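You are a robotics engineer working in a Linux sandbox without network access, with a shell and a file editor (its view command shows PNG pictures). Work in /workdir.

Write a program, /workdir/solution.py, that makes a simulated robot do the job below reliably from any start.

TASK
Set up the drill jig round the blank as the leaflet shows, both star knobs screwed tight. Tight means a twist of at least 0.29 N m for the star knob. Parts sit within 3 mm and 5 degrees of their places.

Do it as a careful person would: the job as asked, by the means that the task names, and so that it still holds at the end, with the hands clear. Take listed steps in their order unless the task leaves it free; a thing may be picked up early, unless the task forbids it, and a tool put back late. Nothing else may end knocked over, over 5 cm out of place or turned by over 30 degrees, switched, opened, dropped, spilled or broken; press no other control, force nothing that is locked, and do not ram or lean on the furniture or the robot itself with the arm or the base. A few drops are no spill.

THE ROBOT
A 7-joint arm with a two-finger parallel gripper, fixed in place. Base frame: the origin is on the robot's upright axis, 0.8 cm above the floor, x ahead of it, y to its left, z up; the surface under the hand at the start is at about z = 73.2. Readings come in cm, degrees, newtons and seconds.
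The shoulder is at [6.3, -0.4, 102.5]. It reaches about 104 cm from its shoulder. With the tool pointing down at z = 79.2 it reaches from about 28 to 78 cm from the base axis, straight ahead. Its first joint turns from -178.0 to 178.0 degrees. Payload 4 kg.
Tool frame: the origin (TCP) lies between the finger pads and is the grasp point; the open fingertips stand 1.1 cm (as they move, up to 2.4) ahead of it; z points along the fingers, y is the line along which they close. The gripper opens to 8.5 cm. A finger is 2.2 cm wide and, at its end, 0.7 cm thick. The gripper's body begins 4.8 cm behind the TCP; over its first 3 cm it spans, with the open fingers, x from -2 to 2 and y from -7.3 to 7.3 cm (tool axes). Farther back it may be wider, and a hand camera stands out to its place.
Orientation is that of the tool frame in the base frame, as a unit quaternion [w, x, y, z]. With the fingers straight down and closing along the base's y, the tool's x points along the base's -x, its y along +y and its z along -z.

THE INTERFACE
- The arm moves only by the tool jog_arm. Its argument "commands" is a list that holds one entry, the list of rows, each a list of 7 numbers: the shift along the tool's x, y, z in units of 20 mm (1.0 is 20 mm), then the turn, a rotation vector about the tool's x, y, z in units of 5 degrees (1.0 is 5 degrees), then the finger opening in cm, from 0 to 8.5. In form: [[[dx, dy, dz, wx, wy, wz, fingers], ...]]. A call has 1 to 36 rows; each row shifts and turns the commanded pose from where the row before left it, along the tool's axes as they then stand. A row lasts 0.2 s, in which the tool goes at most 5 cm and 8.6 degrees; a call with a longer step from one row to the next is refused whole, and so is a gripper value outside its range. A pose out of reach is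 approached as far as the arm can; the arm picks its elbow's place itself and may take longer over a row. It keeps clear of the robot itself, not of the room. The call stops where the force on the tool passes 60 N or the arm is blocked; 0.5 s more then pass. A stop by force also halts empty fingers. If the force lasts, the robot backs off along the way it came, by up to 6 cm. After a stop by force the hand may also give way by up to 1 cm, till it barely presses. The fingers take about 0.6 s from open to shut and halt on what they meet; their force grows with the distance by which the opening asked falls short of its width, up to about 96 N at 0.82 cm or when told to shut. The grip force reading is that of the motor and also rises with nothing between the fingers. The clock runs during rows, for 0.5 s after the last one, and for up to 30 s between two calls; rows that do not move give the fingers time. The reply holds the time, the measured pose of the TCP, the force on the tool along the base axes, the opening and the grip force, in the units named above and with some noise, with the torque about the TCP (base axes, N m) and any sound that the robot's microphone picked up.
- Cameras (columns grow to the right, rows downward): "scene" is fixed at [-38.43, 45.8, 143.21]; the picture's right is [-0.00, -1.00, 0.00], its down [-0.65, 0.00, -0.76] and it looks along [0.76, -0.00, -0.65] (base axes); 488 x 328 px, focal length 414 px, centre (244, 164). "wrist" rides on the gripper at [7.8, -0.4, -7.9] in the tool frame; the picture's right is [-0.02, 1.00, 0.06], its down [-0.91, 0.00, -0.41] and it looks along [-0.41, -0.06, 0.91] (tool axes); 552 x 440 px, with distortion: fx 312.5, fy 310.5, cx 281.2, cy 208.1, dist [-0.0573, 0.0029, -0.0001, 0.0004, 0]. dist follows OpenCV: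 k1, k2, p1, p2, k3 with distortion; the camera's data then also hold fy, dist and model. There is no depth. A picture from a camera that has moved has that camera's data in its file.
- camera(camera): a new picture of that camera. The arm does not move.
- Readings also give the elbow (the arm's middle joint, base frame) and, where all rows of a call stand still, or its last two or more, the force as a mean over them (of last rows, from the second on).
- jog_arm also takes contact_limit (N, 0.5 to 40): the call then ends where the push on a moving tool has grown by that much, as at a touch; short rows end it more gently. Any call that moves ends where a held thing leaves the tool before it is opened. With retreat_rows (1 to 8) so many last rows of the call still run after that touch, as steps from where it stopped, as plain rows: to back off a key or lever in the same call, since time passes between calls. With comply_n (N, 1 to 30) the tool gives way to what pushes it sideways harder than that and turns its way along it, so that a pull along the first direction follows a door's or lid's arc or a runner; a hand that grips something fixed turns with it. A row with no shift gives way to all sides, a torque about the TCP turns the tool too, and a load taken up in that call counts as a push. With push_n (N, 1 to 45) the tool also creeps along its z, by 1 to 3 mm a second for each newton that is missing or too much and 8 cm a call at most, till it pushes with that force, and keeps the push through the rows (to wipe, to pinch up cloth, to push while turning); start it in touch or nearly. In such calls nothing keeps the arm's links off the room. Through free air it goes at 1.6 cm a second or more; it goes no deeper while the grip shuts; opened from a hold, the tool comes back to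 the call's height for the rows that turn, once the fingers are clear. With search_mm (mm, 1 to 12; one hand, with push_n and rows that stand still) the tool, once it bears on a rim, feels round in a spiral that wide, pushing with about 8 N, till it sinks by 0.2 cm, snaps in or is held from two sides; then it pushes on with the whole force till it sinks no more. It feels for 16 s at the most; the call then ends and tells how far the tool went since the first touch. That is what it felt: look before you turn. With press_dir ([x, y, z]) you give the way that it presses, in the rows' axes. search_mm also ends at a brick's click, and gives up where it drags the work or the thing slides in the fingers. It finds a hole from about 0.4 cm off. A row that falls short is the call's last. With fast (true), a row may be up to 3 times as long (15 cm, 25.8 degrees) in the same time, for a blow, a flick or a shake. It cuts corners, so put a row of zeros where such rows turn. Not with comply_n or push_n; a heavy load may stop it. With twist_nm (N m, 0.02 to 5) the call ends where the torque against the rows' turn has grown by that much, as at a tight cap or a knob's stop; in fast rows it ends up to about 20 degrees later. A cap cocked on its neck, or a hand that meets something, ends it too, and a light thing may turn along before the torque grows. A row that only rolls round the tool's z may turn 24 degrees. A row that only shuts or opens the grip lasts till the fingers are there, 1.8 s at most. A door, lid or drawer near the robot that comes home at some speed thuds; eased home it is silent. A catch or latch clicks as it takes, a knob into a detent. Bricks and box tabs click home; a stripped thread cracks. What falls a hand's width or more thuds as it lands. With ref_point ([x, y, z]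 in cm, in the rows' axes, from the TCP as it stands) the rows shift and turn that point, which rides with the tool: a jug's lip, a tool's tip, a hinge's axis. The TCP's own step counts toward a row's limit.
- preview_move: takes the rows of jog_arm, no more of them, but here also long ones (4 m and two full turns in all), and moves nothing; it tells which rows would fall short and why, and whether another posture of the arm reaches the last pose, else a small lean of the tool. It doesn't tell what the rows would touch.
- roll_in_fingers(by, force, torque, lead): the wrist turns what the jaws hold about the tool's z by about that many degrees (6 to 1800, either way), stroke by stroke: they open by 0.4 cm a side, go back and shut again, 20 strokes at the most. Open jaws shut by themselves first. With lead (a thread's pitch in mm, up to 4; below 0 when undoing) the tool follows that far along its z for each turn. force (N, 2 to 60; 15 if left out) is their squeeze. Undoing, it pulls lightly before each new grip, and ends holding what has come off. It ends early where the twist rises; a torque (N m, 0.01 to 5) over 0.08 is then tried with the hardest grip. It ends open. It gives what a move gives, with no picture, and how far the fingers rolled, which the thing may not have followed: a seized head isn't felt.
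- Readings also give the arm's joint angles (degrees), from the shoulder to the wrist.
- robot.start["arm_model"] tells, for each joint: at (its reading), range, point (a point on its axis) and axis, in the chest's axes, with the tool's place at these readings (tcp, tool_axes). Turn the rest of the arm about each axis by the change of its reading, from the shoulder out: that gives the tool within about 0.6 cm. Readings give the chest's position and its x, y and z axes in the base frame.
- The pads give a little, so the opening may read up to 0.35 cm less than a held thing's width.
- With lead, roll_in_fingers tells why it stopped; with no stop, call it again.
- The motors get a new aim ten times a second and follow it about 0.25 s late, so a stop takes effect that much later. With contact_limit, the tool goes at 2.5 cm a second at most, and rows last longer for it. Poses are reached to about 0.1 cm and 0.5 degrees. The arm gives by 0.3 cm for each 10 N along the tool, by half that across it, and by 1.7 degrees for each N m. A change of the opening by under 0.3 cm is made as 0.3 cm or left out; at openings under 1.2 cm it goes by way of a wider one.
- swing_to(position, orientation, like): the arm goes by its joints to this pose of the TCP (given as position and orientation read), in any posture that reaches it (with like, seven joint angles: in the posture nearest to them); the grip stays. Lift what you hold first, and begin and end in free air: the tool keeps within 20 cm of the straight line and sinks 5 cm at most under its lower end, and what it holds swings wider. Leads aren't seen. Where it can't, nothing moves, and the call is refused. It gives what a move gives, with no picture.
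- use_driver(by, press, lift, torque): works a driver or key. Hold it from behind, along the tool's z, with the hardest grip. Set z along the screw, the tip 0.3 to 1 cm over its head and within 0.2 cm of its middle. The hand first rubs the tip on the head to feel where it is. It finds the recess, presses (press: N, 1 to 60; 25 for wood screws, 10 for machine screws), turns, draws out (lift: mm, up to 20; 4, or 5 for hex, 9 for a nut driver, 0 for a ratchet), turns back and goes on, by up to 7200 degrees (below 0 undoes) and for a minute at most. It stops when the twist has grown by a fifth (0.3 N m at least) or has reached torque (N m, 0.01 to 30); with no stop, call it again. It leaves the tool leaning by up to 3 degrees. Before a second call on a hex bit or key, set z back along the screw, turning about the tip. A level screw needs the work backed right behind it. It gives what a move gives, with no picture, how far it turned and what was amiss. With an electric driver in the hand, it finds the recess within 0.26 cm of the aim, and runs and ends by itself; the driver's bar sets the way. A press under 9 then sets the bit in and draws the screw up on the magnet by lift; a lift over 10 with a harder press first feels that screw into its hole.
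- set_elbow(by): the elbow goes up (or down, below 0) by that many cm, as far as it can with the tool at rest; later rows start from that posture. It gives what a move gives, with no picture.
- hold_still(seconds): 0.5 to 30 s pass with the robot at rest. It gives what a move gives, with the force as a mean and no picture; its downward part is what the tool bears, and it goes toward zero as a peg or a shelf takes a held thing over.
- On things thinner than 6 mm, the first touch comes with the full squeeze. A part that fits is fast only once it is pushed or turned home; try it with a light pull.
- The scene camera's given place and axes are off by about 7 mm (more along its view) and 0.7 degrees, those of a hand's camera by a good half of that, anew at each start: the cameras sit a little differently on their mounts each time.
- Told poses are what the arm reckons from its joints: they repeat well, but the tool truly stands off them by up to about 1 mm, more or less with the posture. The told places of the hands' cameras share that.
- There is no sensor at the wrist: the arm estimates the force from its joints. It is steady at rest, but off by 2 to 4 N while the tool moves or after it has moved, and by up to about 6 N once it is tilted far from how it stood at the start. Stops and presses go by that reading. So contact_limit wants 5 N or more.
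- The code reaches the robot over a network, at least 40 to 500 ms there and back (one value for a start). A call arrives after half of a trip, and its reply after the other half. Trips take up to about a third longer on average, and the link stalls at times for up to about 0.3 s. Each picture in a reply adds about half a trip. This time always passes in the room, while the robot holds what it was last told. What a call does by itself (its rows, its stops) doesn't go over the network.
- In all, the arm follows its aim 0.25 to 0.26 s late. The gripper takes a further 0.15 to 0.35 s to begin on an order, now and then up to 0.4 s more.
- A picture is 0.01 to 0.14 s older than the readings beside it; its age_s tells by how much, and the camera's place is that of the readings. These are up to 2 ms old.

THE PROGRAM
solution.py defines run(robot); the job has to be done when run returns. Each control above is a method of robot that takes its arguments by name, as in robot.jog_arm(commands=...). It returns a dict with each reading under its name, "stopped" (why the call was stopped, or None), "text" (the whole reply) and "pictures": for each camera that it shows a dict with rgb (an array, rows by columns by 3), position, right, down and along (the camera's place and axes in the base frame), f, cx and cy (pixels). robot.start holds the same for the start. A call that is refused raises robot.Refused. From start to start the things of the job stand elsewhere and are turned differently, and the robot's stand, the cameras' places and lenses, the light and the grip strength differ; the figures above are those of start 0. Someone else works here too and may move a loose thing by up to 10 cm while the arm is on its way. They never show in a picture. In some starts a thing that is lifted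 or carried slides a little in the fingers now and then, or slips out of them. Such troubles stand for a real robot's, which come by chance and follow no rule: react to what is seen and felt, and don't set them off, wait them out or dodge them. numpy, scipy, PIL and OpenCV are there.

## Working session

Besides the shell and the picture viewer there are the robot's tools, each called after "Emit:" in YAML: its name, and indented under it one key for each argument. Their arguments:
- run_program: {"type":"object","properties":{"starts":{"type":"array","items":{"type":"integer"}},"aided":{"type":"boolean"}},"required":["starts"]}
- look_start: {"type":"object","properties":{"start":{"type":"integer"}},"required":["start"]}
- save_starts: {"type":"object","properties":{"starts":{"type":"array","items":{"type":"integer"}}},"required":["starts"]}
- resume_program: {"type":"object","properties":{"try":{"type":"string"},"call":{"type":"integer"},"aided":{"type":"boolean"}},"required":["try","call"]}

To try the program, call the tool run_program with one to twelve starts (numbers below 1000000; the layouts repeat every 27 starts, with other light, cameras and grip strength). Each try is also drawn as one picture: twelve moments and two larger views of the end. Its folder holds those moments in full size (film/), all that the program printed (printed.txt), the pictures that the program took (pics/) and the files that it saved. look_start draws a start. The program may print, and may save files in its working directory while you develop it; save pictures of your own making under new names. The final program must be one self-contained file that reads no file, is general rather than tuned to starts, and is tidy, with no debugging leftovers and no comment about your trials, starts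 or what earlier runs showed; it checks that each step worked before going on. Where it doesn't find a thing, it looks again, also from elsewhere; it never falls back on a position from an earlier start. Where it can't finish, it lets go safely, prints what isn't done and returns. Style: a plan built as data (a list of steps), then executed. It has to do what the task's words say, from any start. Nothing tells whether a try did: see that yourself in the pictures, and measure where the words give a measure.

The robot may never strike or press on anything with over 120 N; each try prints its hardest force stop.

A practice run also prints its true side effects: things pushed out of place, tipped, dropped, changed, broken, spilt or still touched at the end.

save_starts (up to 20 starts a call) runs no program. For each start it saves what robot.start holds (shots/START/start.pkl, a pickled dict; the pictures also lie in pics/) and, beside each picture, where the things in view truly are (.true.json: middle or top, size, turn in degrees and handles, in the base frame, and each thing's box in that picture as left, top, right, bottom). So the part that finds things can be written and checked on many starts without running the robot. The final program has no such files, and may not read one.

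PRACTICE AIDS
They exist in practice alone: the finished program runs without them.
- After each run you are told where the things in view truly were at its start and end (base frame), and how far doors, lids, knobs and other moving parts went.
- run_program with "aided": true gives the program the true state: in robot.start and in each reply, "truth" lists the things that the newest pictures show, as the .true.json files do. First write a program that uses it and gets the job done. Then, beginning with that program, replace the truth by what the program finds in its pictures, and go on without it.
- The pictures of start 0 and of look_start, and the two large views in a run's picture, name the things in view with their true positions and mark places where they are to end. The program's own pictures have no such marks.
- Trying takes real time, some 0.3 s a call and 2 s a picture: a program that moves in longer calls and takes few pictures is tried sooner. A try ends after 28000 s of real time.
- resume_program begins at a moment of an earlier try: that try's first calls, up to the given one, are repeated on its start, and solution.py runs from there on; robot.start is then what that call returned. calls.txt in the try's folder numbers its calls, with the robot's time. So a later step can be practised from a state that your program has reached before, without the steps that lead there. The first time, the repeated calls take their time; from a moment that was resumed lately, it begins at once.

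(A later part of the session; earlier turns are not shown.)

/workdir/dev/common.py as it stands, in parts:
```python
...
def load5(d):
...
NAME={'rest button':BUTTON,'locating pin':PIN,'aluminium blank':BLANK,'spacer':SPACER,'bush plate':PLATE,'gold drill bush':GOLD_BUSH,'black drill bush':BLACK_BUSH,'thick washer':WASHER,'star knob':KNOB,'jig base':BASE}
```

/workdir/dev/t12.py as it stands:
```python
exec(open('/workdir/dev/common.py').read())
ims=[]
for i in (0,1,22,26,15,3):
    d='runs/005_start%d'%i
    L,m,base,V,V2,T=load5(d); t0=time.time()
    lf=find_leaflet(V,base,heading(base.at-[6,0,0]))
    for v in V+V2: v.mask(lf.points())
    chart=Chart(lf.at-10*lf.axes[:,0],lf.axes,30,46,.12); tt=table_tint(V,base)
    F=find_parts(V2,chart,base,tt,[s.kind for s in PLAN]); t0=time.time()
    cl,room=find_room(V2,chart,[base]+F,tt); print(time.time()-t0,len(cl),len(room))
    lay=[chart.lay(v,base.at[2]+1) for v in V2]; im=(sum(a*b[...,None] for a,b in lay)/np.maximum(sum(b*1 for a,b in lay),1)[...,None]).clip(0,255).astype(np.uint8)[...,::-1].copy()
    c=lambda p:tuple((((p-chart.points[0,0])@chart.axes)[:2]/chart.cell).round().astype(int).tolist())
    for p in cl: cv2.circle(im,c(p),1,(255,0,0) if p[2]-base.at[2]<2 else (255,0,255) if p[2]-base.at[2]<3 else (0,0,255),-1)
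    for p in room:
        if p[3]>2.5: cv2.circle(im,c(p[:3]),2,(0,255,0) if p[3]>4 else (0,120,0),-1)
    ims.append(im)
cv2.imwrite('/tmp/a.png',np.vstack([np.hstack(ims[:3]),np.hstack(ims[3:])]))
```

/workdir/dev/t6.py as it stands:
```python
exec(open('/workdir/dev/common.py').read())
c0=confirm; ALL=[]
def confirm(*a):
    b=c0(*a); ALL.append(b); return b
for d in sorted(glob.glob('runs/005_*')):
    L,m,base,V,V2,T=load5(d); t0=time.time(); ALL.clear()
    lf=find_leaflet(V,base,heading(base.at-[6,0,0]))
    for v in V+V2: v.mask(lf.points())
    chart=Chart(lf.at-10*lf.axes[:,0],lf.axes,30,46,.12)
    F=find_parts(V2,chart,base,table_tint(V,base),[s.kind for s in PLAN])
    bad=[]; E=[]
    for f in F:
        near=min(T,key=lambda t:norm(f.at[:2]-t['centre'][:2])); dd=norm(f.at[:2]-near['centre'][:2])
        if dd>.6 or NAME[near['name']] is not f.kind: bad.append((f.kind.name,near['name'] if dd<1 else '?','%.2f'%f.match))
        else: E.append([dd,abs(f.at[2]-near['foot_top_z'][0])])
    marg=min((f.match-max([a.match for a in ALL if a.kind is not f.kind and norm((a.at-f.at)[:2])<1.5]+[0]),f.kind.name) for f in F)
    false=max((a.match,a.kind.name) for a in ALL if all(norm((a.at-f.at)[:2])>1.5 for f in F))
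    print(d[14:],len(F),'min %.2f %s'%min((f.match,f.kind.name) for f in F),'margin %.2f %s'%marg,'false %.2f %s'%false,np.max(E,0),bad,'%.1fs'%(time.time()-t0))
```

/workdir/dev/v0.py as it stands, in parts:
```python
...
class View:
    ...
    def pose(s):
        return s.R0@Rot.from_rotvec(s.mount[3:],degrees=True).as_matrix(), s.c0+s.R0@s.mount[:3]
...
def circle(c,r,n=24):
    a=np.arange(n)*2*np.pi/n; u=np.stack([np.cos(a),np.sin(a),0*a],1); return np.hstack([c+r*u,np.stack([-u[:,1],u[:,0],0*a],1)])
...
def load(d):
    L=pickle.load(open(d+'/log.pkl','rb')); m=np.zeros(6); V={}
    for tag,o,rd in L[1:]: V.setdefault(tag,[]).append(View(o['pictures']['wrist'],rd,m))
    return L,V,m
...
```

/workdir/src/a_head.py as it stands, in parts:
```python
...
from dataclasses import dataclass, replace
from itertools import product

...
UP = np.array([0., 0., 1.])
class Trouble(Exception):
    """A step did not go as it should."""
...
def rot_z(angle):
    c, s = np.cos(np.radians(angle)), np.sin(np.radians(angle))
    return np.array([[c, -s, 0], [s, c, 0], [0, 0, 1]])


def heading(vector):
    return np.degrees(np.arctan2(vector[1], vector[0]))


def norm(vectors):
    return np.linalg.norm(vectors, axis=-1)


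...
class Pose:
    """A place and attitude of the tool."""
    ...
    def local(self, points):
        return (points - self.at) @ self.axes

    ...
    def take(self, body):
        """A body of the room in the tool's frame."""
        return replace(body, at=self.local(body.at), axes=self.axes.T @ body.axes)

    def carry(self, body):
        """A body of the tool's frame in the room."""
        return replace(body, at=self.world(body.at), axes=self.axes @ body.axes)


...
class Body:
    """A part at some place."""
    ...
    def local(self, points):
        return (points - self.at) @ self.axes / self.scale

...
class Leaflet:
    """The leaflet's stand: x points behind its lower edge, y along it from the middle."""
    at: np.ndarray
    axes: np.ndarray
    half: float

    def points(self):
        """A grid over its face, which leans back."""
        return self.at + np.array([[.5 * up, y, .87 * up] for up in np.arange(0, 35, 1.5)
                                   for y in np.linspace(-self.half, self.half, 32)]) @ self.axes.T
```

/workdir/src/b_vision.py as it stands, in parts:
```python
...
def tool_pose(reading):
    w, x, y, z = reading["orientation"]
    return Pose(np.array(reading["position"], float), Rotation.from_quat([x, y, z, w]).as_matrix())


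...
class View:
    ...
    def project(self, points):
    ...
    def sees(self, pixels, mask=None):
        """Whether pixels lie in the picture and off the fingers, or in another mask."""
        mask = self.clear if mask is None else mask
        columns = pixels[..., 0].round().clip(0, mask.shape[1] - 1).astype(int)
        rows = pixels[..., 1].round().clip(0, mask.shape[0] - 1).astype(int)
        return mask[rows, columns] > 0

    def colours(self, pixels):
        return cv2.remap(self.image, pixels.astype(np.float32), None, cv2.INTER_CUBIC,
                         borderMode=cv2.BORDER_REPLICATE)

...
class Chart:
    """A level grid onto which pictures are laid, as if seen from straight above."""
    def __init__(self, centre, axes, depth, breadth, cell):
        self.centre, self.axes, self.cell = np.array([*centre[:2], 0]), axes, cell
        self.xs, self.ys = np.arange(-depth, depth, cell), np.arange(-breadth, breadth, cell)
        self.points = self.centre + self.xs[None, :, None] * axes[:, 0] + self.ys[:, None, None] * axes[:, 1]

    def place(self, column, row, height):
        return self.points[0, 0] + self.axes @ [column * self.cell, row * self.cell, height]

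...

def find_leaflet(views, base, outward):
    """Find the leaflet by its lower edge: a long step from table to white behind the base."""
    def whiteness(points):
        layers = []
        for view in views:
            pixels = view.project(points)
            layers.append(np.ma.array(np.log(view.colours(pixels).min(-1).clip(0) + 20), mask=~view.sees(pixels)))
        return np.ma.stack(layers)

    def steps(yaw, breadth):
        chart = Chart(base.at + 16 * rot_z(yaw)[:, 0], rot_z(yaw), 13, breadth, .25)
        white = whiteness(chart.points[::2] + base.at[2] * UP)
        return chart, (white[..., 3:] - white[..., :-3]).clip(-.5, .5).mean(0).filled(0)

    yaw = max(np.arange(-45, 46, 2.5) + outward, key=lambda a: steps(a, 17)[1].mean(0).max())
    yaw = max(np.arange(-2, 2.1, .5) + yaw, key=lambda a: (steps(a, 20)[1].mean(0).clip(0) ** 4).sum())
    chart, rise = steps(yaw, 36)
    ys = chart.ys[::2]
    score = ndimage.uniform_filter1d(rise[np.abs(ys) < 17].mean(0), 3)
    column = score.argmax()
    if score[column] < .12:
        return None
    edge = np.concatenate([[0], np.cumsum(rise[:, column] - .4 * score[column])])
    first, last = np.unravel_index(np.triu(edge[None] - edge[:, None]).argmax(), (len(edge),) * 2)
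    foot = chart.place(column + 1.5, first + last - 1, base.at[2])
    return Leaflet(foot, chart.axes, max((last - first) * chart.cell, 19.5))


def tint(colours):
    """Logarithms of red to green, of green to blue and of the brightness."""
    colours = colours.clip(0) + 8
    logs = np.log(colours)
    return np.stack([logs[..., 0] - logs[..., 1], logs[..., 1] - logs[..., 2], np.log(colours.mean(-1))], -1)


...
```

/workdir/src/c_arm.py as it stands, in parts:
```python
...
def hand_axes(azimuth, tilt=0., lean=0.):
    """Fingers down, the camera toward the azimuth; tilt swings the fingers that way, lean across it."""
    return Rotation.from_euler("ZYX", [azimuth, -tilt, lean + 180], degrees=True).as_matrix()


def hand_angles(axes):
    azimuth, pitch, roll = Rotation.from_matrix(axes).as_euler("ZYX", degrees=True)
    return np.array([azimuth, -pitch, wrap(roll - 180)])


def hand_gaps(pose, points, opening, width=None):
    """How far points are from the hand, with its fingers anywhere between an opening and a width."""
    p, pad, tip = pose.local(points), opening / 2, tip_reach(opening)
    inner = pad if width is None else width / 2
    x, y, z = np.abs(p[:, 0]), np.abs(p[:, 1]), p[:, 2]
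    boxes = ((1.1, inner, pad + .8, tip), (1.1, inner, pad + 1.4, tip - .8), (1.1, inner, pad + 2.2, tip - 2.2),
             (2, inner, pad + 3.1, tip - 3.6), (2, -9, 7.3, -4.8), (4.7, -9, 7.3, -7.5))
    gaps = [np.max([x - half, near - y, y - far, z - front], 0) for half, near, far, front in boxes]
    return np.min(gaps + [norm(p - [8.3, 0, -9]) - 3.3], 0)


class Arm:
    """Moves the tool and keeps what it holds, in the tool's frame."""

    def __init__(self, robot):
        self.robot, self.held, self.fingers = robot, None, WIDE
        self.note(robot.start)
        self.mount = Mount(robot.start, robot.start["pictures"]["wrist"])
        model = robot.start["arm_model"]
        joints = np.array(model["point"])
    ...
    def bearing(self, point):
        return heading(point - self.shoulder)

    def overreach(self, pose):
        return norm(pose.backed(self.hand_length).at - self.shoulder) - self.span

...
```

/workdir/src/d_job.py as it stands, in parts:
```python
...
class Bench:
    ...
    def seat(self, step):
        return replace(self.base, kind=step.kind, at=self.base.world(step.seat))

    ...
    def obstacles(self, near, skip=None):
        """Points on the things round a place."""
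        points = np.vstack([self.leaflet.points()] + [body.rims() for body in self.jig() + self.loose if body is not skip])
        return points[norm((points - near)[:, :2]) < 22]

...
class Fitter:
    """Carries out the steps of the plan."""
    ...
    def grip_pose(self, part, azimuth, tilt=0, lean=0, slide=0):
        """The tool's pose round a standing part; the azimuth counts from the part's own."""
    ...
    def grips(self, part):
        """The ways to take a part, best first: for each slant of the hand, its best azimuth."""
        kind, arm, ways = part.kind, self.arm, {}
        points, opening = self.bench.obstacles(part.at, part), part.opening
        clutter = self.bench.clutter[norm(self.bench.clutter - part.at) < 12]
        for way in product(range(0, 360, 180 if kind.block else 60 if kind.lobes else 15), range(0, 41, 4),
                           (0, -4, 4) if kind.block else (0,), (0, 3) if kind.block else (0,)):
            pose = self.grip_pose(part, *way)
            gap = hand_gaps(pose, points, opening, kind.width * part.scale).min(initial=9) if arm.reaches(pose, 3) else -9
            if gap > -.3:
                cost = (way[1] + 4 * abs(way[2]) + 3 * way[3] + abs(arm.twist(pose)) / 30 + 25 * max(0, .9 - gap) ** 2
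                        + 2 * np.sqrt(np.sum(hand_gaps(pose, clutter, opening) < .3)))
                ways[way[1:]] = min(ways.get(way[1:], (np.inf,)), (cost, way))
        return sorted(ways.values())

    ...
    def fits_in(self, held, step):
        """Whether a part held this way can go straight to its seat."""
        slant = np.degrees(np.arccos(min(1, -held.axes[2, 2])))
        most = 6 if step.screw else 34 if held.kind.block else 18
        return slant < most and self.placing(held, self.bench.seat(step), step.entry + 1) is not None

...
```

View /tmp/a.png

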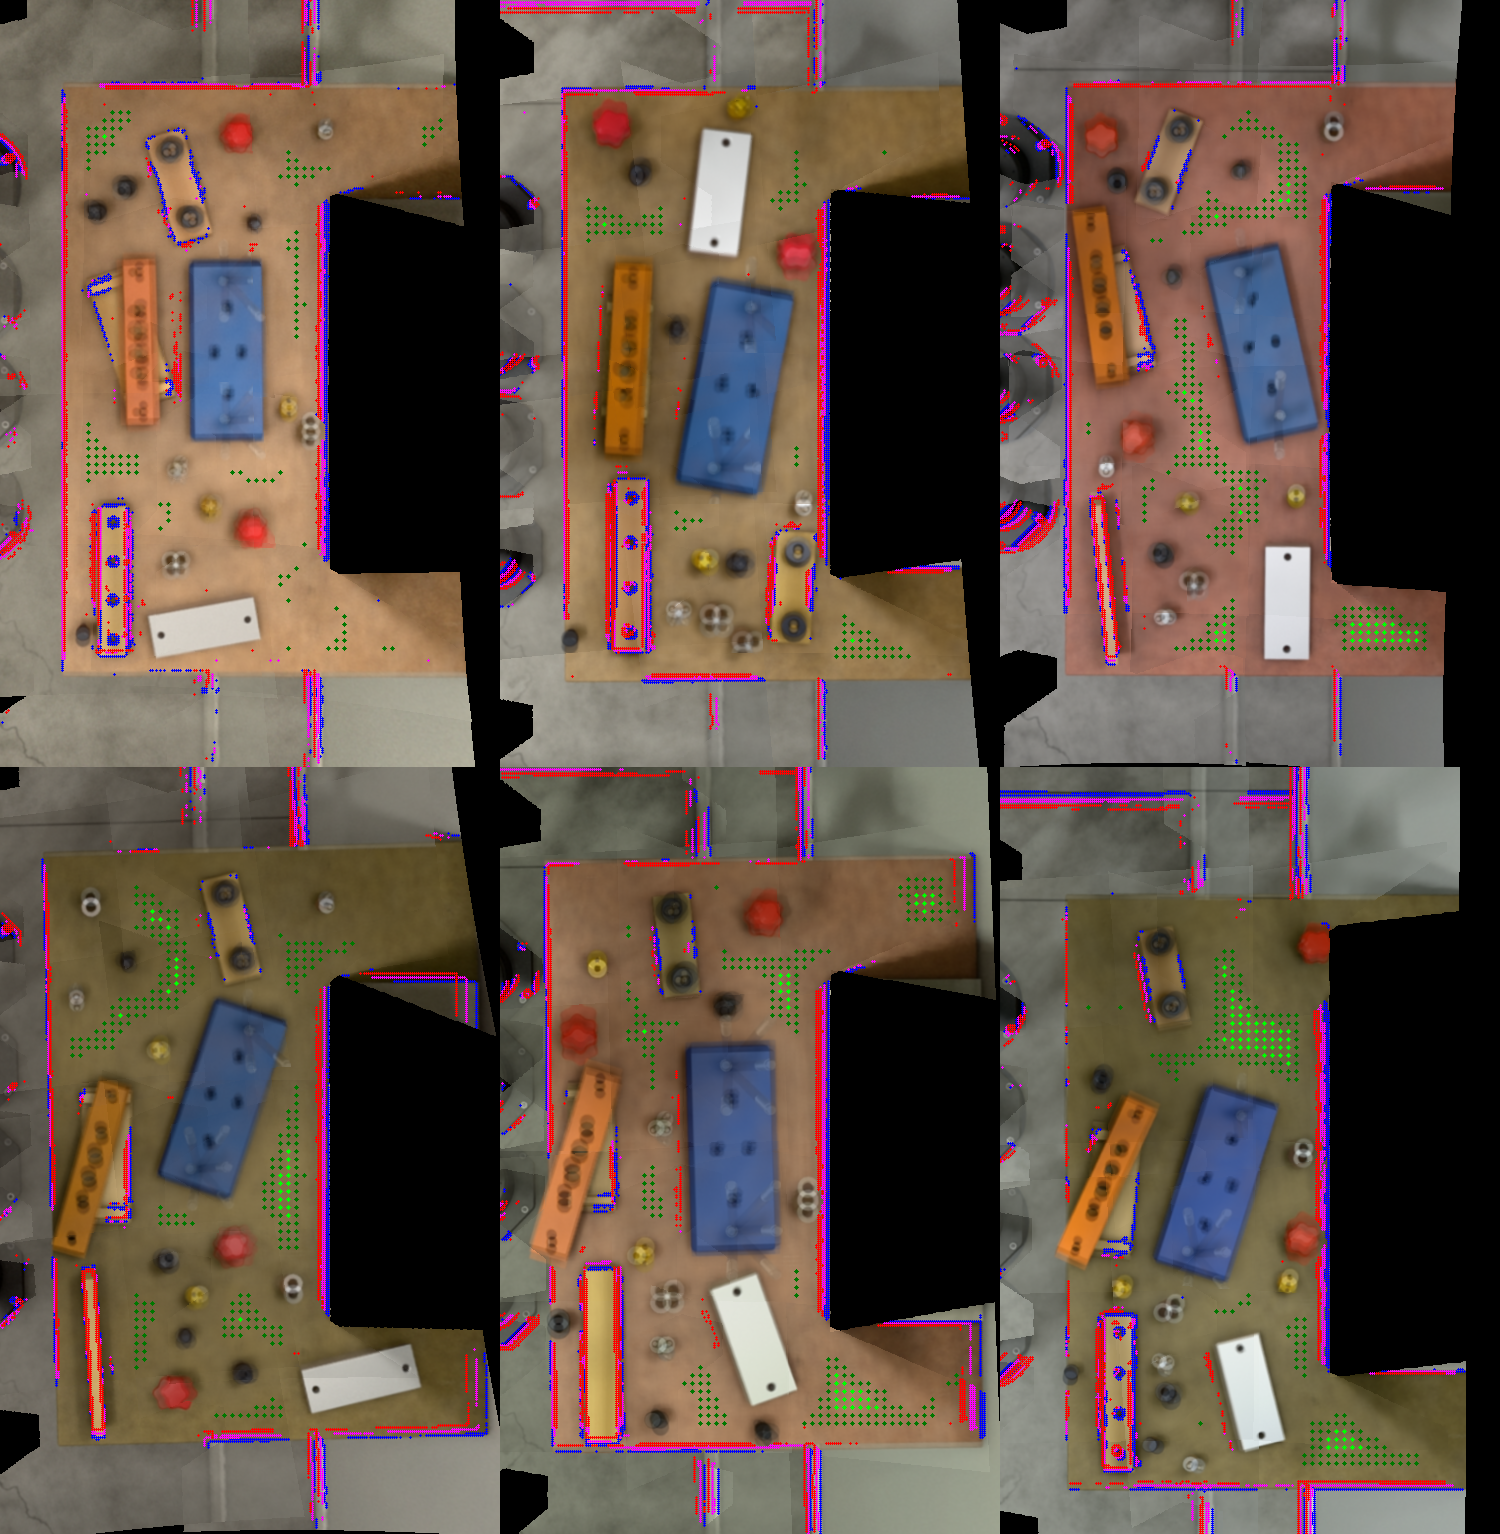

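```bash
cd /workdir && df -h . | tail -1 && cat > dev/hooks.py <<'EOF'


# ---- DEV HOOKS (not part of the final file)
import pickle as _pk, traceback as _tb, builtins as _bi
np.set_printoptions(precision=2, suppress=True, linewidth=220)
_LOG = {}
def _log(*a):
    if 'txt' not in _LOG: _LOG['txt'] = open(_LOG.get('name', 'log.txt'), 'w')
    _bi.print(*a, file=_LOG['txt'], flush=True)
def print(*a):
    _log('PRINT', *a); _bi.print(*a)
def _s(x):
    if isinstance(x, Body): return '<%s %s y%.1f t%.1f m%.2f>' % (x.kind.name, x.at, x.yaw, np.degrees(np.arccos(min(1, x.axes[2, 2]))), x.match)
    if isinstance(x, Pose): return '<%s %s>' % (x.at, hand_angles(x.axes))
    if isinstance(x, Step): return '#%d:%s' % (PLAN.index(x), x.kind.name)
    if isinstance(x, View): return 'view'
    if isinstance(x, float): return '%.2f' % x
    return str(x)[:80]
class _Rec:
    def __init__(s, robot, save=True):
        s._r, s.start, s.Refused, s._n, s._p = robot, robot.start, robot.Refused, 0, 0
        s._f = open('log.pkl', 'wb') if save else None
        s._dump('start', {}, robot.start)
    def _dump(s, name, k, o):
        if not s._f: return
        o = dict(o); o['pictures'] = {c: {**p, 'rgb': cv2.imencode('.png', np.asarray(p['rgb']))[1]} for c, p in o.get('pictures', {}).items()}
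        _pk.dump((name, k, o), s._f); s._f.flush()
    def __getattr__(s, name):
        def call(**k):
            o = getattr(s._r, name)(**k); s._n += 1; s._dump(name, k, o)
            opt = {a: b for a, b in k.items() if a not in ('commands', 'press_dir')}
            if name == 'camera':
                s._p += 1; _log('    %d pic %d' % (s._n, s._p)); _LOG['truth'] = o.get('truth')
            elif 'position' in o:
                r = k['commands'][0] if 'commands' in k else [[0]]
                _log('    %d t%.0f %s n%d g%.1f %s -> %s F%s M%s op%.2f/%.0f %s' % (s._n, o['t'], name[:4], len(r), r[-1][-1], opt or '', _s(tool_pose(o)), np.round(o['wrist_force']), np.array(o['moment']), o['opening'], o['grasp_force'], (o['stopped'] or '')[-90:]), o.get('fingers rolled', ''))
            else: _log('    %d %s %s' % (s._n, name, o['text'][:300]))
            return o
        return call
def _trace(cls, name, after=None):
    f = getattr(cls, name, None)
    if not f: return
    def g(self, *a, **k):
        if not after: _log(name, *map(_s, a))
        r = f(self, *a, **k)
        if after: _log(' ', name, *map(_s, a), '=>', _s(r), after(self, r))
        return r
    setattr(cls, name, g)
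def _true(b):
    T = _LOG.get('truth')
    if not T or b is None: return ''
    t = min(T, key=lambda t: norm(b.middle - t['centre']) + 5 * (t['name'].split()[-1] != b.kind.name.split()[-1]))
    return 'TRUE %s err %s tilt %s yaw %s' % (t['name'], np.array([*(b.middle - t['centre'])[:2], b.at[2] - t['foot_top_z'][0]]), t.get('tilt'), t.get('yaw'))
for _n in ('attempt', 'pick', 'set_down', 'insert', 'press', 'tighten', 'let_go', 'stand_up'): _trace(Fitter, _n)
_trace(Fitter, 'see_held', lambda s, r: _s(s.arm.held) + _s(s.arm.pose.carry(s.arm.held)) + _true(s.arm.pose.carry(s.arm.held)))
_trace(Fitter, 'close_on', lambda s, r: _s(s.arm.held))
_trace(Fitter, 'proud', lambda s, r: _true(s.bench.seat([p for p in PLAN if p not in s.bench.done][0])) if len(s.bench.done) < len(PLAN) else '')
_trace(Fitter, 'aligned', lambda s, r: '')
_trace(Bench, 'refind', lambda s, r: _true(r))
_trace(Bench, 'track_jig', lambda s, r: _true(r))
_trace(Bench, 'survey', lambda s, r: '\n     ' + '\n     '.join(map(_s, s.loose)))
_trace(Bench, 'find_jig', lambda s, r: '%s s%.3f %s' % (_s(s.base), s.base.scale, s.arm.mount.error))
_run = run
def run(robot, save=True):
    try: _run(_Rec(robot, save))
    except Exception: print(_tb.format_exc()[-700:])
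EOF
cat > dev/build.sh <<'EOF'
#!/bin/bash
# dev/build.sh [final] [extra.py]
cd /workdir; cat src/*.py > solution.py
if [ "$1" != final ]; then cat dev/hooks.py $1 >> solution.py; fi
python3 -c "import ast;ast.parse(open('/workdir/solution.py').read())" && wc -l solution.py
EOF
chmod +x dev/build.sh; cat > dev/t13.py <<'EOF'
exec(open('/workdir/dev/common.py').read())
LF=pickle.load(open('dev/leaf.pkl','rb'))
class R: pass
for i in (map(int,sys.argv[1:]) if sys.argv[1:] else range(27)):
    r=R(); r.start=pickle.load(open(f'shots/{i}/start.pkl','rb')); f=Fitter(r); b=f.bench; t0=time.time()
    T=json.load(open(f'shots/{i}/pics/000_scene.true.json'))['things']; s=T[0]['size'][0]/22.4
    B=[Body(NAME[t['name']],np.array([*t['centre'][:2],t['foot_top_z'][0]]),rot_z(t.get('yaw') or 0),s) for t in T if t['name'] in NAME]
    b.base,b.loose=B[0],B[1:]; x=LF[i]; b.leaflet=Leaflet(np.array([x[0],x[1],b.level]),rot_z(np.degrees(x[2])),22.5*x[4]); b.clutter=np.zeros((0,3)); out=[]
    for step in PLAN:
        P=[p for p in b.loose if p.kind is step.kind]
        if P:
            part=P[0]
            ways=[(cost+(0 if d else 20),way,d) for cost,way in f.grips(part) for d in [f.fits_in(f.grip_pose(part,*way).take(part),step)]]
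            if not ways: out.append('%s:NONE'%part.kind.name)
            else:
                c,w,d=min(ways); pose=f.grip_pose(part,*w); gap=hand_gaps(pose,b.obstacles(part.at,part),part.opening,part.kind.width*s).min(initial=9)
                if w[1]>8 or w[2] or w[3] or not d or gap<.4: out.append('%s:%s%s g%.1f'%(part.kind.name.split()[-1],w[1:] if w[2] or w[3] else w[1],'' if d else ' STAGE',gap))
            b.loose.remove(part)
        b.done.append(step)
    print(i,' | '.join(out),'%.0fs'%(time.time()-t0),flush=True)
EOF
python3 dev/t13.py
```

```text
/dev/vda        252G  1.8G   80G   3% /
0 pin:12 g1.1 | spacer:20 STAGE g-0.3 | bush:16 g0.8 1s
1 pin:12 g0.5 | washer:16 g0.9 | knob:0 g0.1 2s
2 pin:12 g2.1 | pin:16 g0.4 2s
3 spacer:16 g0.6 | knob:0 g-0.2 2s
4 button:16 g-0.0 | bush:16 g-0.1 2s
5 gold bush:NONE 2s
6 bush:16 g0.1 2s
7 bush:28 STAGE g0.5 2s
8 blank:0 g0.3 | star knob:NONE 2s
9  2s
10  2s
11 blank:12 g1.2 | bush:28 STAGE g0.5 | knob:0 g-0.2 1s
12 plate:(0, 0, 3) g2.0 2s
13 spacer:16 g0.1 | bush:16 g0.2 | washer:32 STAGE g0.8 1s
14 button:12 g0.7 | blank:(20, -4, 0) g1.5 | bush:32 STAGE g2.0 | knob:0 STAGE g8.7 1s
15 button:12 g0.8 | spacer:16 g0.6 2s
16 bush:28 STAGE g1.4 | knob:36 STAGE g3.5 2s
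17 pin:12 g2.8 | bush:16 g0.9 2s
18 bush:12 g-0.2 2s
19 pin:16 g-0.1 | knob:4 g0.0 2s
20 button:32 STAGE g1.0 | bush:20 STAGE g1.6 | knob:0 g0.4 1s
21 blank:(0, 0, 3) g1.2 2s
22 blank:28 g0.6 1s
23 blank:16 g1.1 | bush:16 g0.5 | knob:12 STAGE g0.2 1s
24 gold bush:NONE | bush:16 g1.7 1s
25 bush:12 g1.0 2s
26 pin:12 g2.2 | blank:24 g1.4 1s
```

```bash
cd /workdir && cat > dev/t14.py <<'EOF'
exec(open('/workdir/dev/common.py').read())
ims=[]
for i in (0,3,5,14):
    L,m,base,V,V2,T=load5('runs/005_start%d'%i)
    lf=find_leaflet(V,base,heading(base.at-[6,0,0])); row=[]
    for k in (1,8,13):
        v=(V+V2)[k-1]; im=L[k][1]['pictures']['wrist']['rgb'][...,::-1].copy()
        for p in v.project(lf.points()): cv2.circle(im,tuple(p.round().astype(int).tolist()),1,(0,255,0),-1)
        row.append(im[:260])
    ims.append(np.hstack(row))
cv2.imwrite('/tmp/a.png',np.vstack(ims))
EOF
python3 dev/t14.py
```

```text
(no output)
```

View /tmp/a.png

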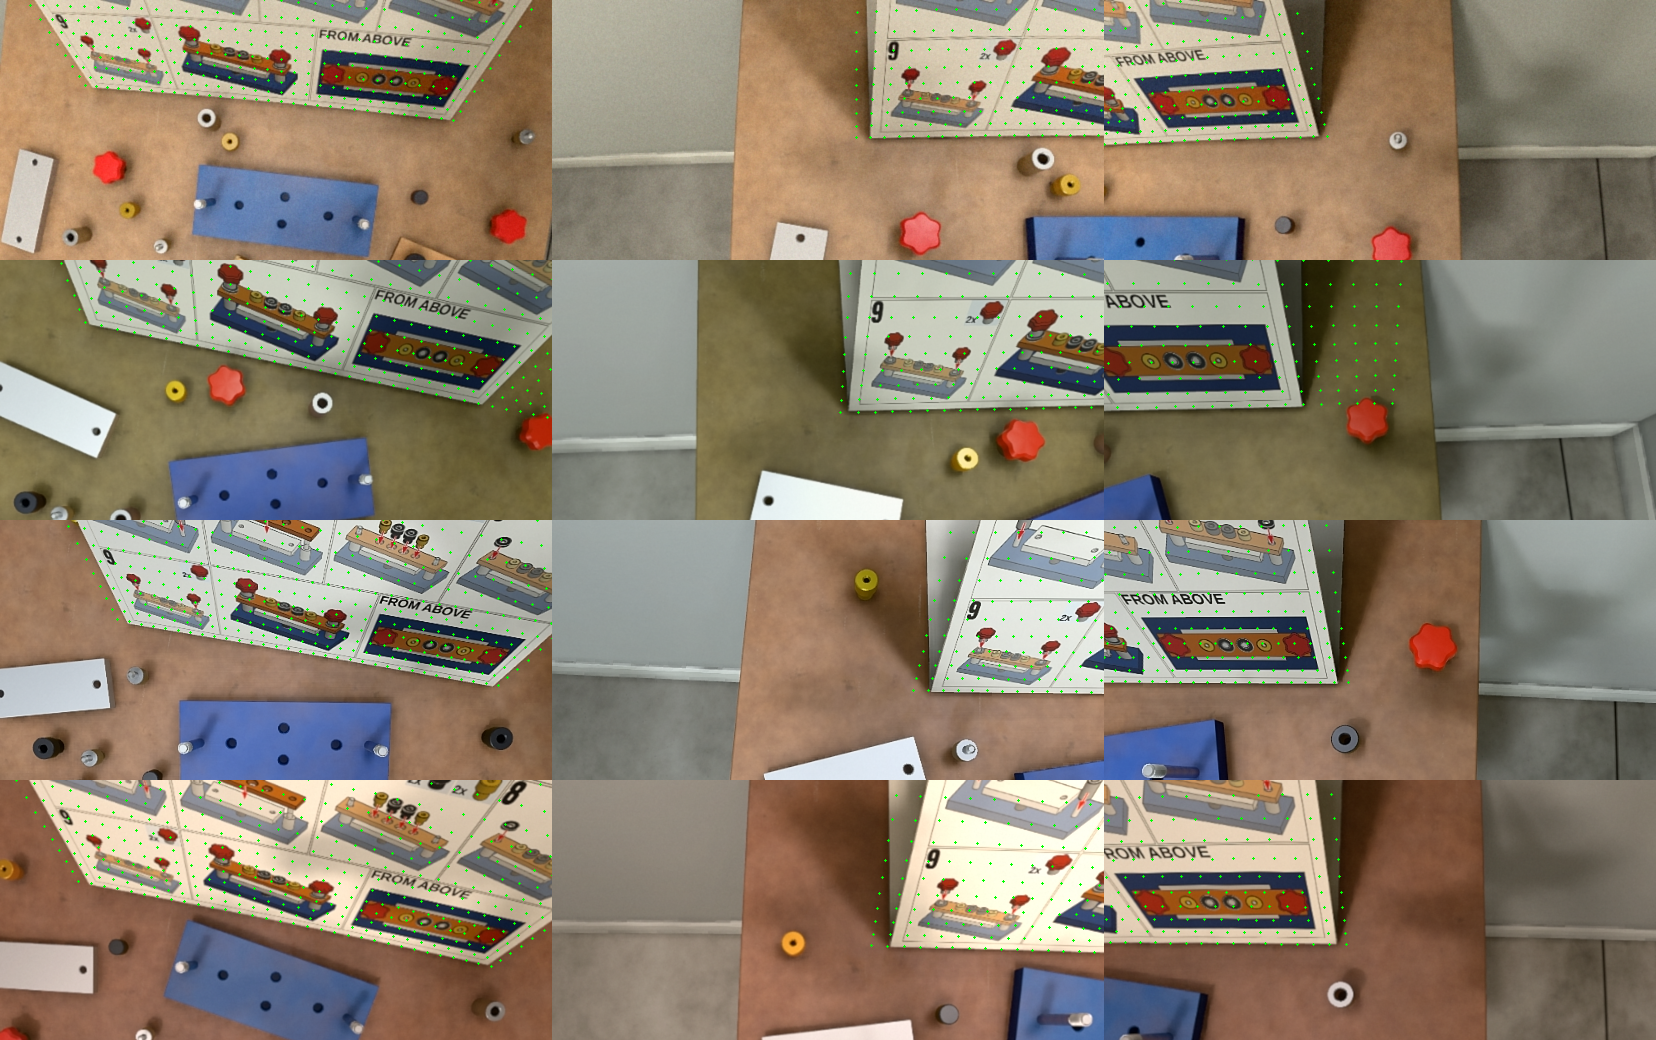

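```bash
cd /workdir && python3 - <<'EOF'
s=open('/workdir/src/b_vision.py').read()
a=s.index('def find_leaflet'); b=s.index('def tint(')
s=s[:a]+'''def find_leaflet(views, base, outward):
    """Find the leaflet behind the base by the steps from table to white at its lower edge and its sides."""
    def rise(grid):
        """The mean step in whiteness at each inner column of a grid of points."""
        white = np.ma.stack([np.ma.array(np.log(view.colours(pixels).min(-1).clip(0) + 20), mask=~view.sees(pixels))
                             for view in views for pixels in [view.project(grid)]])
        steps = (white[..., 2:] - white[..., :-2]).clip(-.6, .6).mean(0).filled(0).mean(0)
        return np.pad(ndimage.uniform_filter1d(steps, 3), 1)

    def lower_edge(yaw):
        chart = Chart(base.at + 16 * rot_z(yaw)[:, 0], rot_z(yaw), 13, 17, .2)
        steps = rise(chart.points[::3] + base.at[2] * UP)
        return steps.max(), yaw, chart.place(steps.argmax(), len(chart.points) / 2, base.at[2])

    yaw = max(map(lower_edge, outward + np.arange(-45, 46, 2.5)))[1]
    strength, yaw, foot = max(map(lower_edge, yaw + np.arange(-2, 2.1, .5)))
    if strength < .12:
        return None
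    sides = np.arange(-36, 36, .2)
    steps = rise(Leaflet(foot, rot_z(yaw), 0).grid(np.arange(.5, 10, .5), sides))
    pairs = (steps[:, None] - steps) * (np.abs(sides - sides[:, None] - 43) < 6)
    right, left = sides[list(np.unravel_index(pairs.argmax(), pairs.shape))]
    return Leaflet(foot + rot_z(yaw)[:, 1] * (right + left) / 2, rot_z(yaw), (left - right) / 2)


'''+s[b:]
s=s.replace('''        self.centre, self.axes, self.cell = np.array([*centre[:2], 0]), axes, cell
        self.xs, self.ys = np.arange(-depth, depth, cell), np.arange(-breadth, breadth, cell)
        self.points = self.centre + self.xs[None, :, None] * axes[:, 0] + self.ys[:, None, None] * axes[:, 1]
''','''        xs, ys = np.meshgrid(np.arange(-depth, depth, cell), np.arange(-breadth, breadth, cell))
        self.points = np.dstack([xs, ys]) @ axes[:, :2].T + [*centre[:2], 0]
        self.axes, self.cell = axes, cell
''')
open('/workdir/src/b_vision.py','w').write(s)
s=open('/workdir/src/a_head.py').read()
s=s[:s.index('    def points(self):')]+'''    def grid(self, ups, sides):
        """Points on its face, which leans back."""
        return self.at + np.array([[[.51 * up, side, .86 * up] for side in sides] for up in ups]) @ self.axes.T

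    @cached_property
    def points(self):
        """Points all over its face and its two side walls."""
        face = self.grid(np.arange(0, 34, 1.3), np.linspace(-self.half, self.half, 34))
        walls = [edge - drop * UP for edge in face[:, [0, -1]] for drop in np.arange(1.3, edge[0, 2] - self.at[2], 1.3)]
        return np.vstack([*face, *walls])


'''
s=s.replace("from itertools","from functools import cached_property\nfrom itertools").replace("The leaflet's stand: x","The leaflet's wedge: x")
open('/workdir/src/a_head.py','w').write(s)
EOF
sed -i 's/\.points()/.points/g' src/*.py dev/t6.py dev/t12.py dev/t14.py; sed -i 's/22.5\*x\[4\]/21.6*x[4]/' dev/t13.py
cat > dev/t15.py <<'EOF'
exec(open('/workdir/dev/common.py').read())
LF=pickle.load(open('dev/leaf.pkl','rb'))
for d in sorted(glob.glob('runs/005_*')):
    L,m,base,V,V2,T=load5(d); i=int(d[14:])
    lf=find_leaflet(V,base,heading(base.at-[6,0,0])); l2=find_leaflet(V2,base,heading(base.at-[6,0,0]))
    print(i,((lf.at[:2]-LF[i][:2])@lf.axes[:2,:2]),'%.1f %.2f'%(lf.half,lf.half/LF[i][4]),(l2.at-lf.at)@lf.axes,'%.1f'%l2.half)
    LF[i]=np.array([*lf.at[:2],np.radians(heading(lf.axes[:,0])),.53,lf.half/21.6])
pickle.dump(LF,open('dev/leaf2.pkl','wb'))
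EOF
python3 dev/t15.py; sed -i 's/leaf.pkl/leaf2.pkl/' dev/t13.py; python3 dev/t13.py 0 1 2 3 5 10 11 14 15 16 22 26
```

```text
0 [ 4.16 -0.55] 22.4 22.68 [-0.2 -0.   0. ] 21.8
1 [ 2.74 -0.68] 22.7 22.36 [-0.2  0.1  0. ] 22.4
10 [2.71 3.06] 21.8 22.68 [-0.2  0.2  0. ] 21.2
11 [ 0.55 -0.19] 22.3 21.91 [0.01 0.2  0.  ] 22.0
14 [1.04 0.85] 23.0 21.99 [-0.2 -0.   0. ] 22.4
15 [2.67 2.06] 21.0 22.25 [-0.2  -0.09  0.  ] 20.4
16 [0.27 2.59] 20.8 21.91 [0.03 0.22 0.  ] 20.5
2 [3.05 0.86] 23.5 22.53 [-0.2 -0.   0. ] 22.9
22 [ 0.06 -0.33] 23.1 22.08 [-0.2  0.1  0. ] 22.4
26 [-0.38  1.37] 20.5 22.12 [-0.2  0.   0. ] 20.1
3 [ 3.07 -1.54] 22.8 22.36 [0.   0.28 0.  ] 22.6
5 [ 3.66 -0.27] 20.9 22.35 [-0.2  0.   0. ] 20.3
0 pin:12 g2.1 1s
1  2s
2 pin:12 g2.1 | pin:12 g0.9 2s
3  2s
5 gold bush:NONE 2s
10  2s
11 blank:12 g1.3 | bush:28 STAGE g0.9 | knob:0 g0.3 1s
14 button:12 g0.7 | blank:(20, -4, 0) g1.5 | bush:32 STAGE g2.7 | knob:0 STAGE g9.0 1s
15 button:12 g0.8 2s
16 bush:20 STAGE g3.0 | knob:36 STAGE g1.9 2s
22 blank:28 g0.8 1s
26 pin:12 g2.9 | blank:24 g0.6 1s
```

```bash
cd /workdir && cat > dev/t16.py <<'EOF'
exec(open('/workdir/dev/common.py').read())
ims=[]
for i in (5,14,3):
    L,m,base,V,V2,T=load5('runs/005_start%d'%i)
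    lf=find_leaflet(V,base,heading(base.at-[6,0,0])); row=[]
    for k,sg in ((1,1),(8,1),(7,1),(6,1),(13,-1),(3,-1)):
        v=(V+V2)[k-1]; im=L[k][1]['pictures']['wrist']['rgb'][...,::-1].copy()
        c=v.project(lf.at+sg*lf.half*lf.axes[:,1]); im=cv2.resize(cv2.getRectSubPix(im,(50,50),tuple(map(float,c))),None,fx=5,fy=5,interpolation=cv2.INTER_CUBIC)
        for p in v.project(lf.grid(np.arange(0,5),sg*(lf.half-np.arange(4))).reshape(-1,3)): cv2.circle(im,tuple(((p-c)*5+125).round().astype(int).tolist()),2,(0,255,0),-1)
        row.append(im)
    ims.append(np.hstack(row))
cv2.imwrite('/tmp/a.png',np.vstack(ims))
EOF
python3 dev/t16.py
```

```text
(no output)
```

View /tmp/a.png

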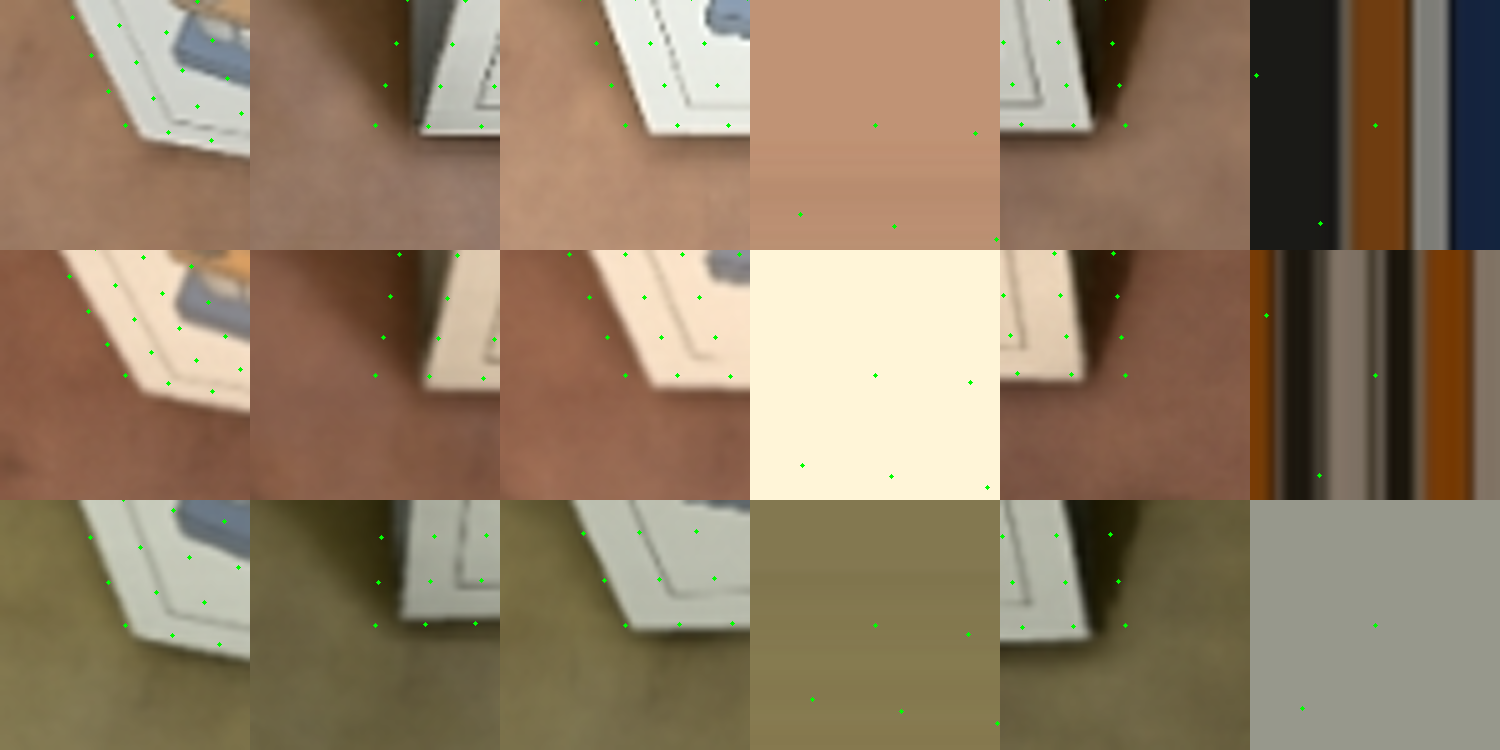

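```bash
cd /workdir && python3 - <<'EOF'
s=open('/workdir/src/b_vision.py').read()
s=s.replace('''        chart = Chart(base.at + 16 * rot_z(yaw)[:, 0], rot_z(yaw), 13, 17, .2)
        steps = rise(chart.points[::3] + base.at[2] * UP)
        return steps.max(), yaw, chart.place(steps.argmax(), len(chart.points) / 2, base.at[2])
''','''        chart, height = Chart(base.at + 16 * rot_z(yaw)[:, 0], rot_z(yaw), 13, 17, .2), base.at[2] + .8
        steps = rise(chart.points[::3] + height * UP)
        return steps.max(), yaw, chart.place(steps.argmax(), len(chart.points) / 2, height)
''')
open('/workdir/src/b_vision.py','w').write(s)
EOF
python3 dev/t15.py | head -4; cat > dev/t13b.py <<'EOF'
import sys; sys.argv=['','5']
src=open('/workdir/dev/t13.py').read(); exec(src[:src.index('    for step in PLAN')])
part=max([p for p in b.loose if p.kind is GOLD_BUSH],key=lambda p:norm(p.at[:2])); lf=b.leaflet
print((part.at-lf.at)@lf.axes,lf.half,f.arm.bearing(part.at)-heading(lf.axes[:,0]))
P=b.obstacles(part.at,part)
for az in range(-60,90,10):
    o=[]
    for tilt in range(24,60,4):
        pose=f.grip_pose(part,heading(lf.axes[:,0])+az-part.yaw,tilt)
        o.append('%5.1f/%4.1f'%(hand_gaps(pose,P,part.opening,2).min(),f.arm.overreach(pose)))
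    print('%4d'%az,' '.join(o))
EOF
python3 dev/t13b.py
```

```text
0 [ 3.76 -0.65] 21.7 21.97 [0. 0. 0.] 21.7
1 [ 2.34 -0.58] 22.2 21.86 [ 0.  -0.1  0. ] 22.1
10 [2.31 3.06] 21.0 21.85 [0. 0. 0.] 21.2
11 [ 0.15 -0.19] 21.7 21.32 [0.21 0.2  0.  ] 21.8
[10.12 26.34  0.  ] 20.200000000000287 23.448322994014788
 -60  -0.0/15.0   0.8/15.1   1.7/15.2   2.4/15.4   2.5/15.6   2.4/15.9   2.4/16.2   2.5/16.5   2.8/17.0
 -50   0.3/12.7   1.0/12.4   1.8/12.2   2.1/12.0   2.3/11.9   2.2/11.9   2.3/11.9   2.4/12.0   2.6/12.2
 -40   0.7/10.5   1.2/ 9.8   1.6/ 9.2   1.7/ 8.7   1.7/ 8.3   1.9/ 7.9   2.1/ 7.7   2.1/ 7.5   2.3/ 7.5
 -30   0.3/ 8.4   0.4/ 7.4   0.5/ 6.4   1.0/ 5.6   1.3/ 4.8   1.5/ 4.1   1.8/ 3.6   1.9/ 3.2   1.9/ 2.9
 -20  -0.3/ 6.5  -0.1/ 5.2   0.1/ 3.9   0.1/ 2.7   0.4/ 1.6   0.6/ 0.6   0.7/-0.2   0.9/-0.9   1.2/-1.4
 -10  -0.9/ 4.9  -0.6/ 3.3  -0.5/ 1.7  -0.4/ 0.2  -0.4/-1.2  -0.3/-2.4  -0.2/-3.5  -0.1/-4.4   0.2/-5.2
   0  -1.2/ 3.7  -1.2/ 1.8  -1.2/-0.0  -1.2/-1.8  -1.2/-3.4  -1.1/-4.8  -1.1/-6.1  -0.9/-7.3  -0.8/-8.2
  10  -1.7/ 2.9  -1.9/ 0.8  -1.9/-1.2  -1.6/-3.1  -1.8/-4.8  -1.5/-6.5  -1.8/-7.9  -1.5/-9.2  -1.6/-10.3
  20  -2.3/ 2.5  -2.3/ 0.3  -2.3/-1.7  -1.9/-3.7  -1.8/-5.6  -1.9/-7.3  -1.7/-8.8  -2.0/-10.2  -1.6/-11.3
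  30  -3.0/ 2.5  -2.9/ 0.4  -2.8/-1.6  -2.3/-3.6  -2.3/-5.4  -2.1/-7.1  -1.8/-8.6  -1.9/-10.0  -2.0/-11.2
  40  -3.6/ 3.1  -3.6/ 1.0  -3.1/-0.9  -3.0/-2.7  -2.8/-4.5  -2.7/-6.0  -2.6/-7.5  -2.5/-8.7  -2.5/-9.8
  50  -4.3/ 4.0  -4.1/ 2.2  -3.9/ 0.4  -3.8/-1.2  -3.7/-2.7  -3.7/-4.1  -3.7/-5.4  -3.6/-6.5  -3.8/-7.4
  60  -4.7/ 5.4  -4.4/ 3.8  -4.3/ 2.3  -4.3/ 0.9  -4.3/-0.4  -4.6/-1.5  -4.2/-2.5  -4.5/-3.4  -4.5/-4.1
  70  -4.7/ 7.1  -4.5/ 5.8  -4.6/ 4.6  -4.6/ 3.5  -4.3/ 2.6  -4.5/ 1.7  -4.6/ 0.9  -4.7/ 0.3  -4.6/-0.1
  80  -4.5/ 9.1  -4.5/ 8.1  -4.7/ 7.3  -4.6/ 6.5  -4.7/ 5.9  -4.4/ 5.3  -4.7/ 4.8  -4.6/ 4.5  -4.7/ 4.3
```

```bash
cd /workdir && python3 - <<'EOF'
s=open('/workdir/src/c_arm.py').read()
a=s.index('    boxes = (('); b=s.index('class Arm')
s=s[:a]+'''    boxes = ((1.1, inner, pad + .8, tip), (1.1, inner, pad + 1.4, tip - .8), (1.1, inner, pad + 2.2, tip - 2.2),
             (2, inner, pad + 3.2, tip - 3.6), (2, inner, pad / 2 + 5.2, -3.6), (2, -9, pad / 4.5 + 6.4, -5))
    gaps = [np.max([x - half, near - y, y - far, z - front, -8.8 - z], 0) for half, near, far, front in boxes]
    gaps += [np.maximum(np.hypot(x, y) - radius, z - front) for radius, front in ((3.9, -7.5), (4.8, -13))]
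    return np.min(gaps + [norm(p - [8.3, 0, -9]) - 3.3], 0)


'''+s[b:]
open('/workdir/src/c_arm.py','w').write(s)
s=open('/workdir/src/d_job.py').read()
s=s.replace("else 60 if kind.lobes else 15), range(0, 41, 4)","else 60 if kind.lobes else 6), range(0, 53, 4)")
open('/workdir/src/d_job.py','w').write(s)
EOF
python3 dev/t15.py >/dev/null; python3 dev/t13.py 5 8 24 11 14 16; dev/build.sh
```

```text
5 bush:44 STAGE g0.6 3s
8 blank:0 g0.3 | bush:0 g0.3 | star knob:NONE 3s
24 bush:52 STAGE g0.3 | bush:16 g2.6 3s
11 blank:12 g1.1 | bush:24 STAGE g0.6 3s
14 button:12 g0.7 | blank:(20, -4, 0) g1.5 | bush:32 STAGE g2.7 | knob:0 STAGE g9.0 3s
16 bush:20 STAGE g3.8 | knob:36 STAGE g2.1 3s
1222 solution.py
```

```bash
cd /workdir
cat > dev/x1.py <<'EOF'
_co = Fitter.carry_out
def _carry(self, step):
    if PLAN.index(step) == 0:
        arm = self.arm
        for over in (.5, 1., 1.2, 1.5):
            g = Pose(arm.shoulder * [1, 1, 0] + rot_z(40) @ [60, 0, 82], hand_axes(40))
            while arm.overreach(g) < over: g = Pose(g.at + .02 * rot_z(40)[:, 0], g.axes)
            a = arm.pose
            arm.robot.preview_move(commands=[[[*map(float, a.local(g.at) / 2), *map(float, Rotation.from_matrix(a.axes.T @ g.axes).as_rotvec(degrees=True) / 5), 8.5]]])
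    if PLAN.index(step) >= 3: raise Trouble('enough')
    _co(self, step)
Fitter.carry_out = _carry
EOF
dev/build.sh dev/x1.py
```

```text
1234 solution.py
```

Emit:
run_program:
  starts: [2]
  aided: true

```text
start 2: the program ran to its end; ended at 291 s after 141 calls; force stops 0; side effects: none; picture: runs/009_start2/film.png
truly, at the start (base frame, cm): jig base middle [33.9, 54.3, 78.0], turned -47.0 degrees; locating pin middle [7.6, 76.2, 76.0], turned -172.0 degrees; rest button middle [41.8, 28.6, 75.4], turned -97.0 degrees; locating pin middle [16.1, 77.3, 76.0], turned -96.0 degrees; rest button middle [-4.0, 57.4, 75.4], turned 132.0 degrees; aluminium blank middle [46.5, 36.9, 74.9], turned 157.0 degrees; bush plate middle [21.4, 40.7, 75.9], turned 159.0 degrees; gold drill bush middle [14.7, 58.3, 75.4], turned -42.0 degrees; black drill bush middle [51.1, 43.9, 75.4], turned -33.0 degrees; black drill bush middle [11.5, 61.8, 75.4], turned -8.0 degrees; gold drill bush middle [20.1, 54.3, 75.4], turned -144.0 degrees; spacer middle [30.0, 45.7, 75.8], turned 52.0 degrees; thick washer middle [15.0, 65.8, 75.9], turned 136.0 degrees; spacer middle [35.0, 31.2, 75.8], turned 47.0 degrees; thick washer middle [9.4, 71.5, 75.9], turned -55.0 degrees; star knob middle [46.5, 23.8, 75.9], turned 35.0 degrees
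truly, at the end (base frame, cm): jig base middle [33.9, 54.3, 78.0], turned -47.0 degrees; rest button middle [32.6, 53.2, 76.2], turned -80.0 degrees; rest button middle [-4.0, 57.4, 75.4], turned 132.0 degrees; aluminium blank middle [46.5, 36.9, 74.9], turned 157.0 degrees; bush plate middle [21.4, 40.7, 75.9], turned 159.0 degrees; gold drill bush middle [14.7, 58.3, 75.4], turned -42.0 degrees; black drill bush middle [51.1, 43.9, 75.4], turned -33.0 degrees; black drill bush middle [11.5, 61.8, 75.4], turned -8.0 degrees; gold drill bush middle [20.1, 54.3, 75.4], turned -144.0 degrees; spacer middle [30.0, 45.7, 75.8], turned 52.0 degrees; thick washer middle [15.0, 65.8, 75.9], turned 136.0 degrees; spacer middle [35.0, 31.2, 75.8], turned 47.0 degrees; thick washer middle [9.4, 71.5, 75.9], turned -55.0 degrees; star knob middle [46.5, 23.8, 75.9], turned 35.0 degrees; star knob middle [6.9, 61.1, 75.9], turned -4.0 degrees; plate rest middle [22.3, 41.6, 74.8], turned -28.0 degrees
Step 2: the rest button is not where it was; looking again.
Step 2: the rest button is not where it was; looking again.
Step 2: the rest button is not where it was; looking again.
Step 2: the rest button is not where it was; looking again.
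Stopped: the rest button could not be fitted. Not done: rest button, locating pin, locating pin, blank, spacer, spacer, bush plate, gold bush, gold bush, black bush, black bush, washer, washer, star knob, star knob.
```

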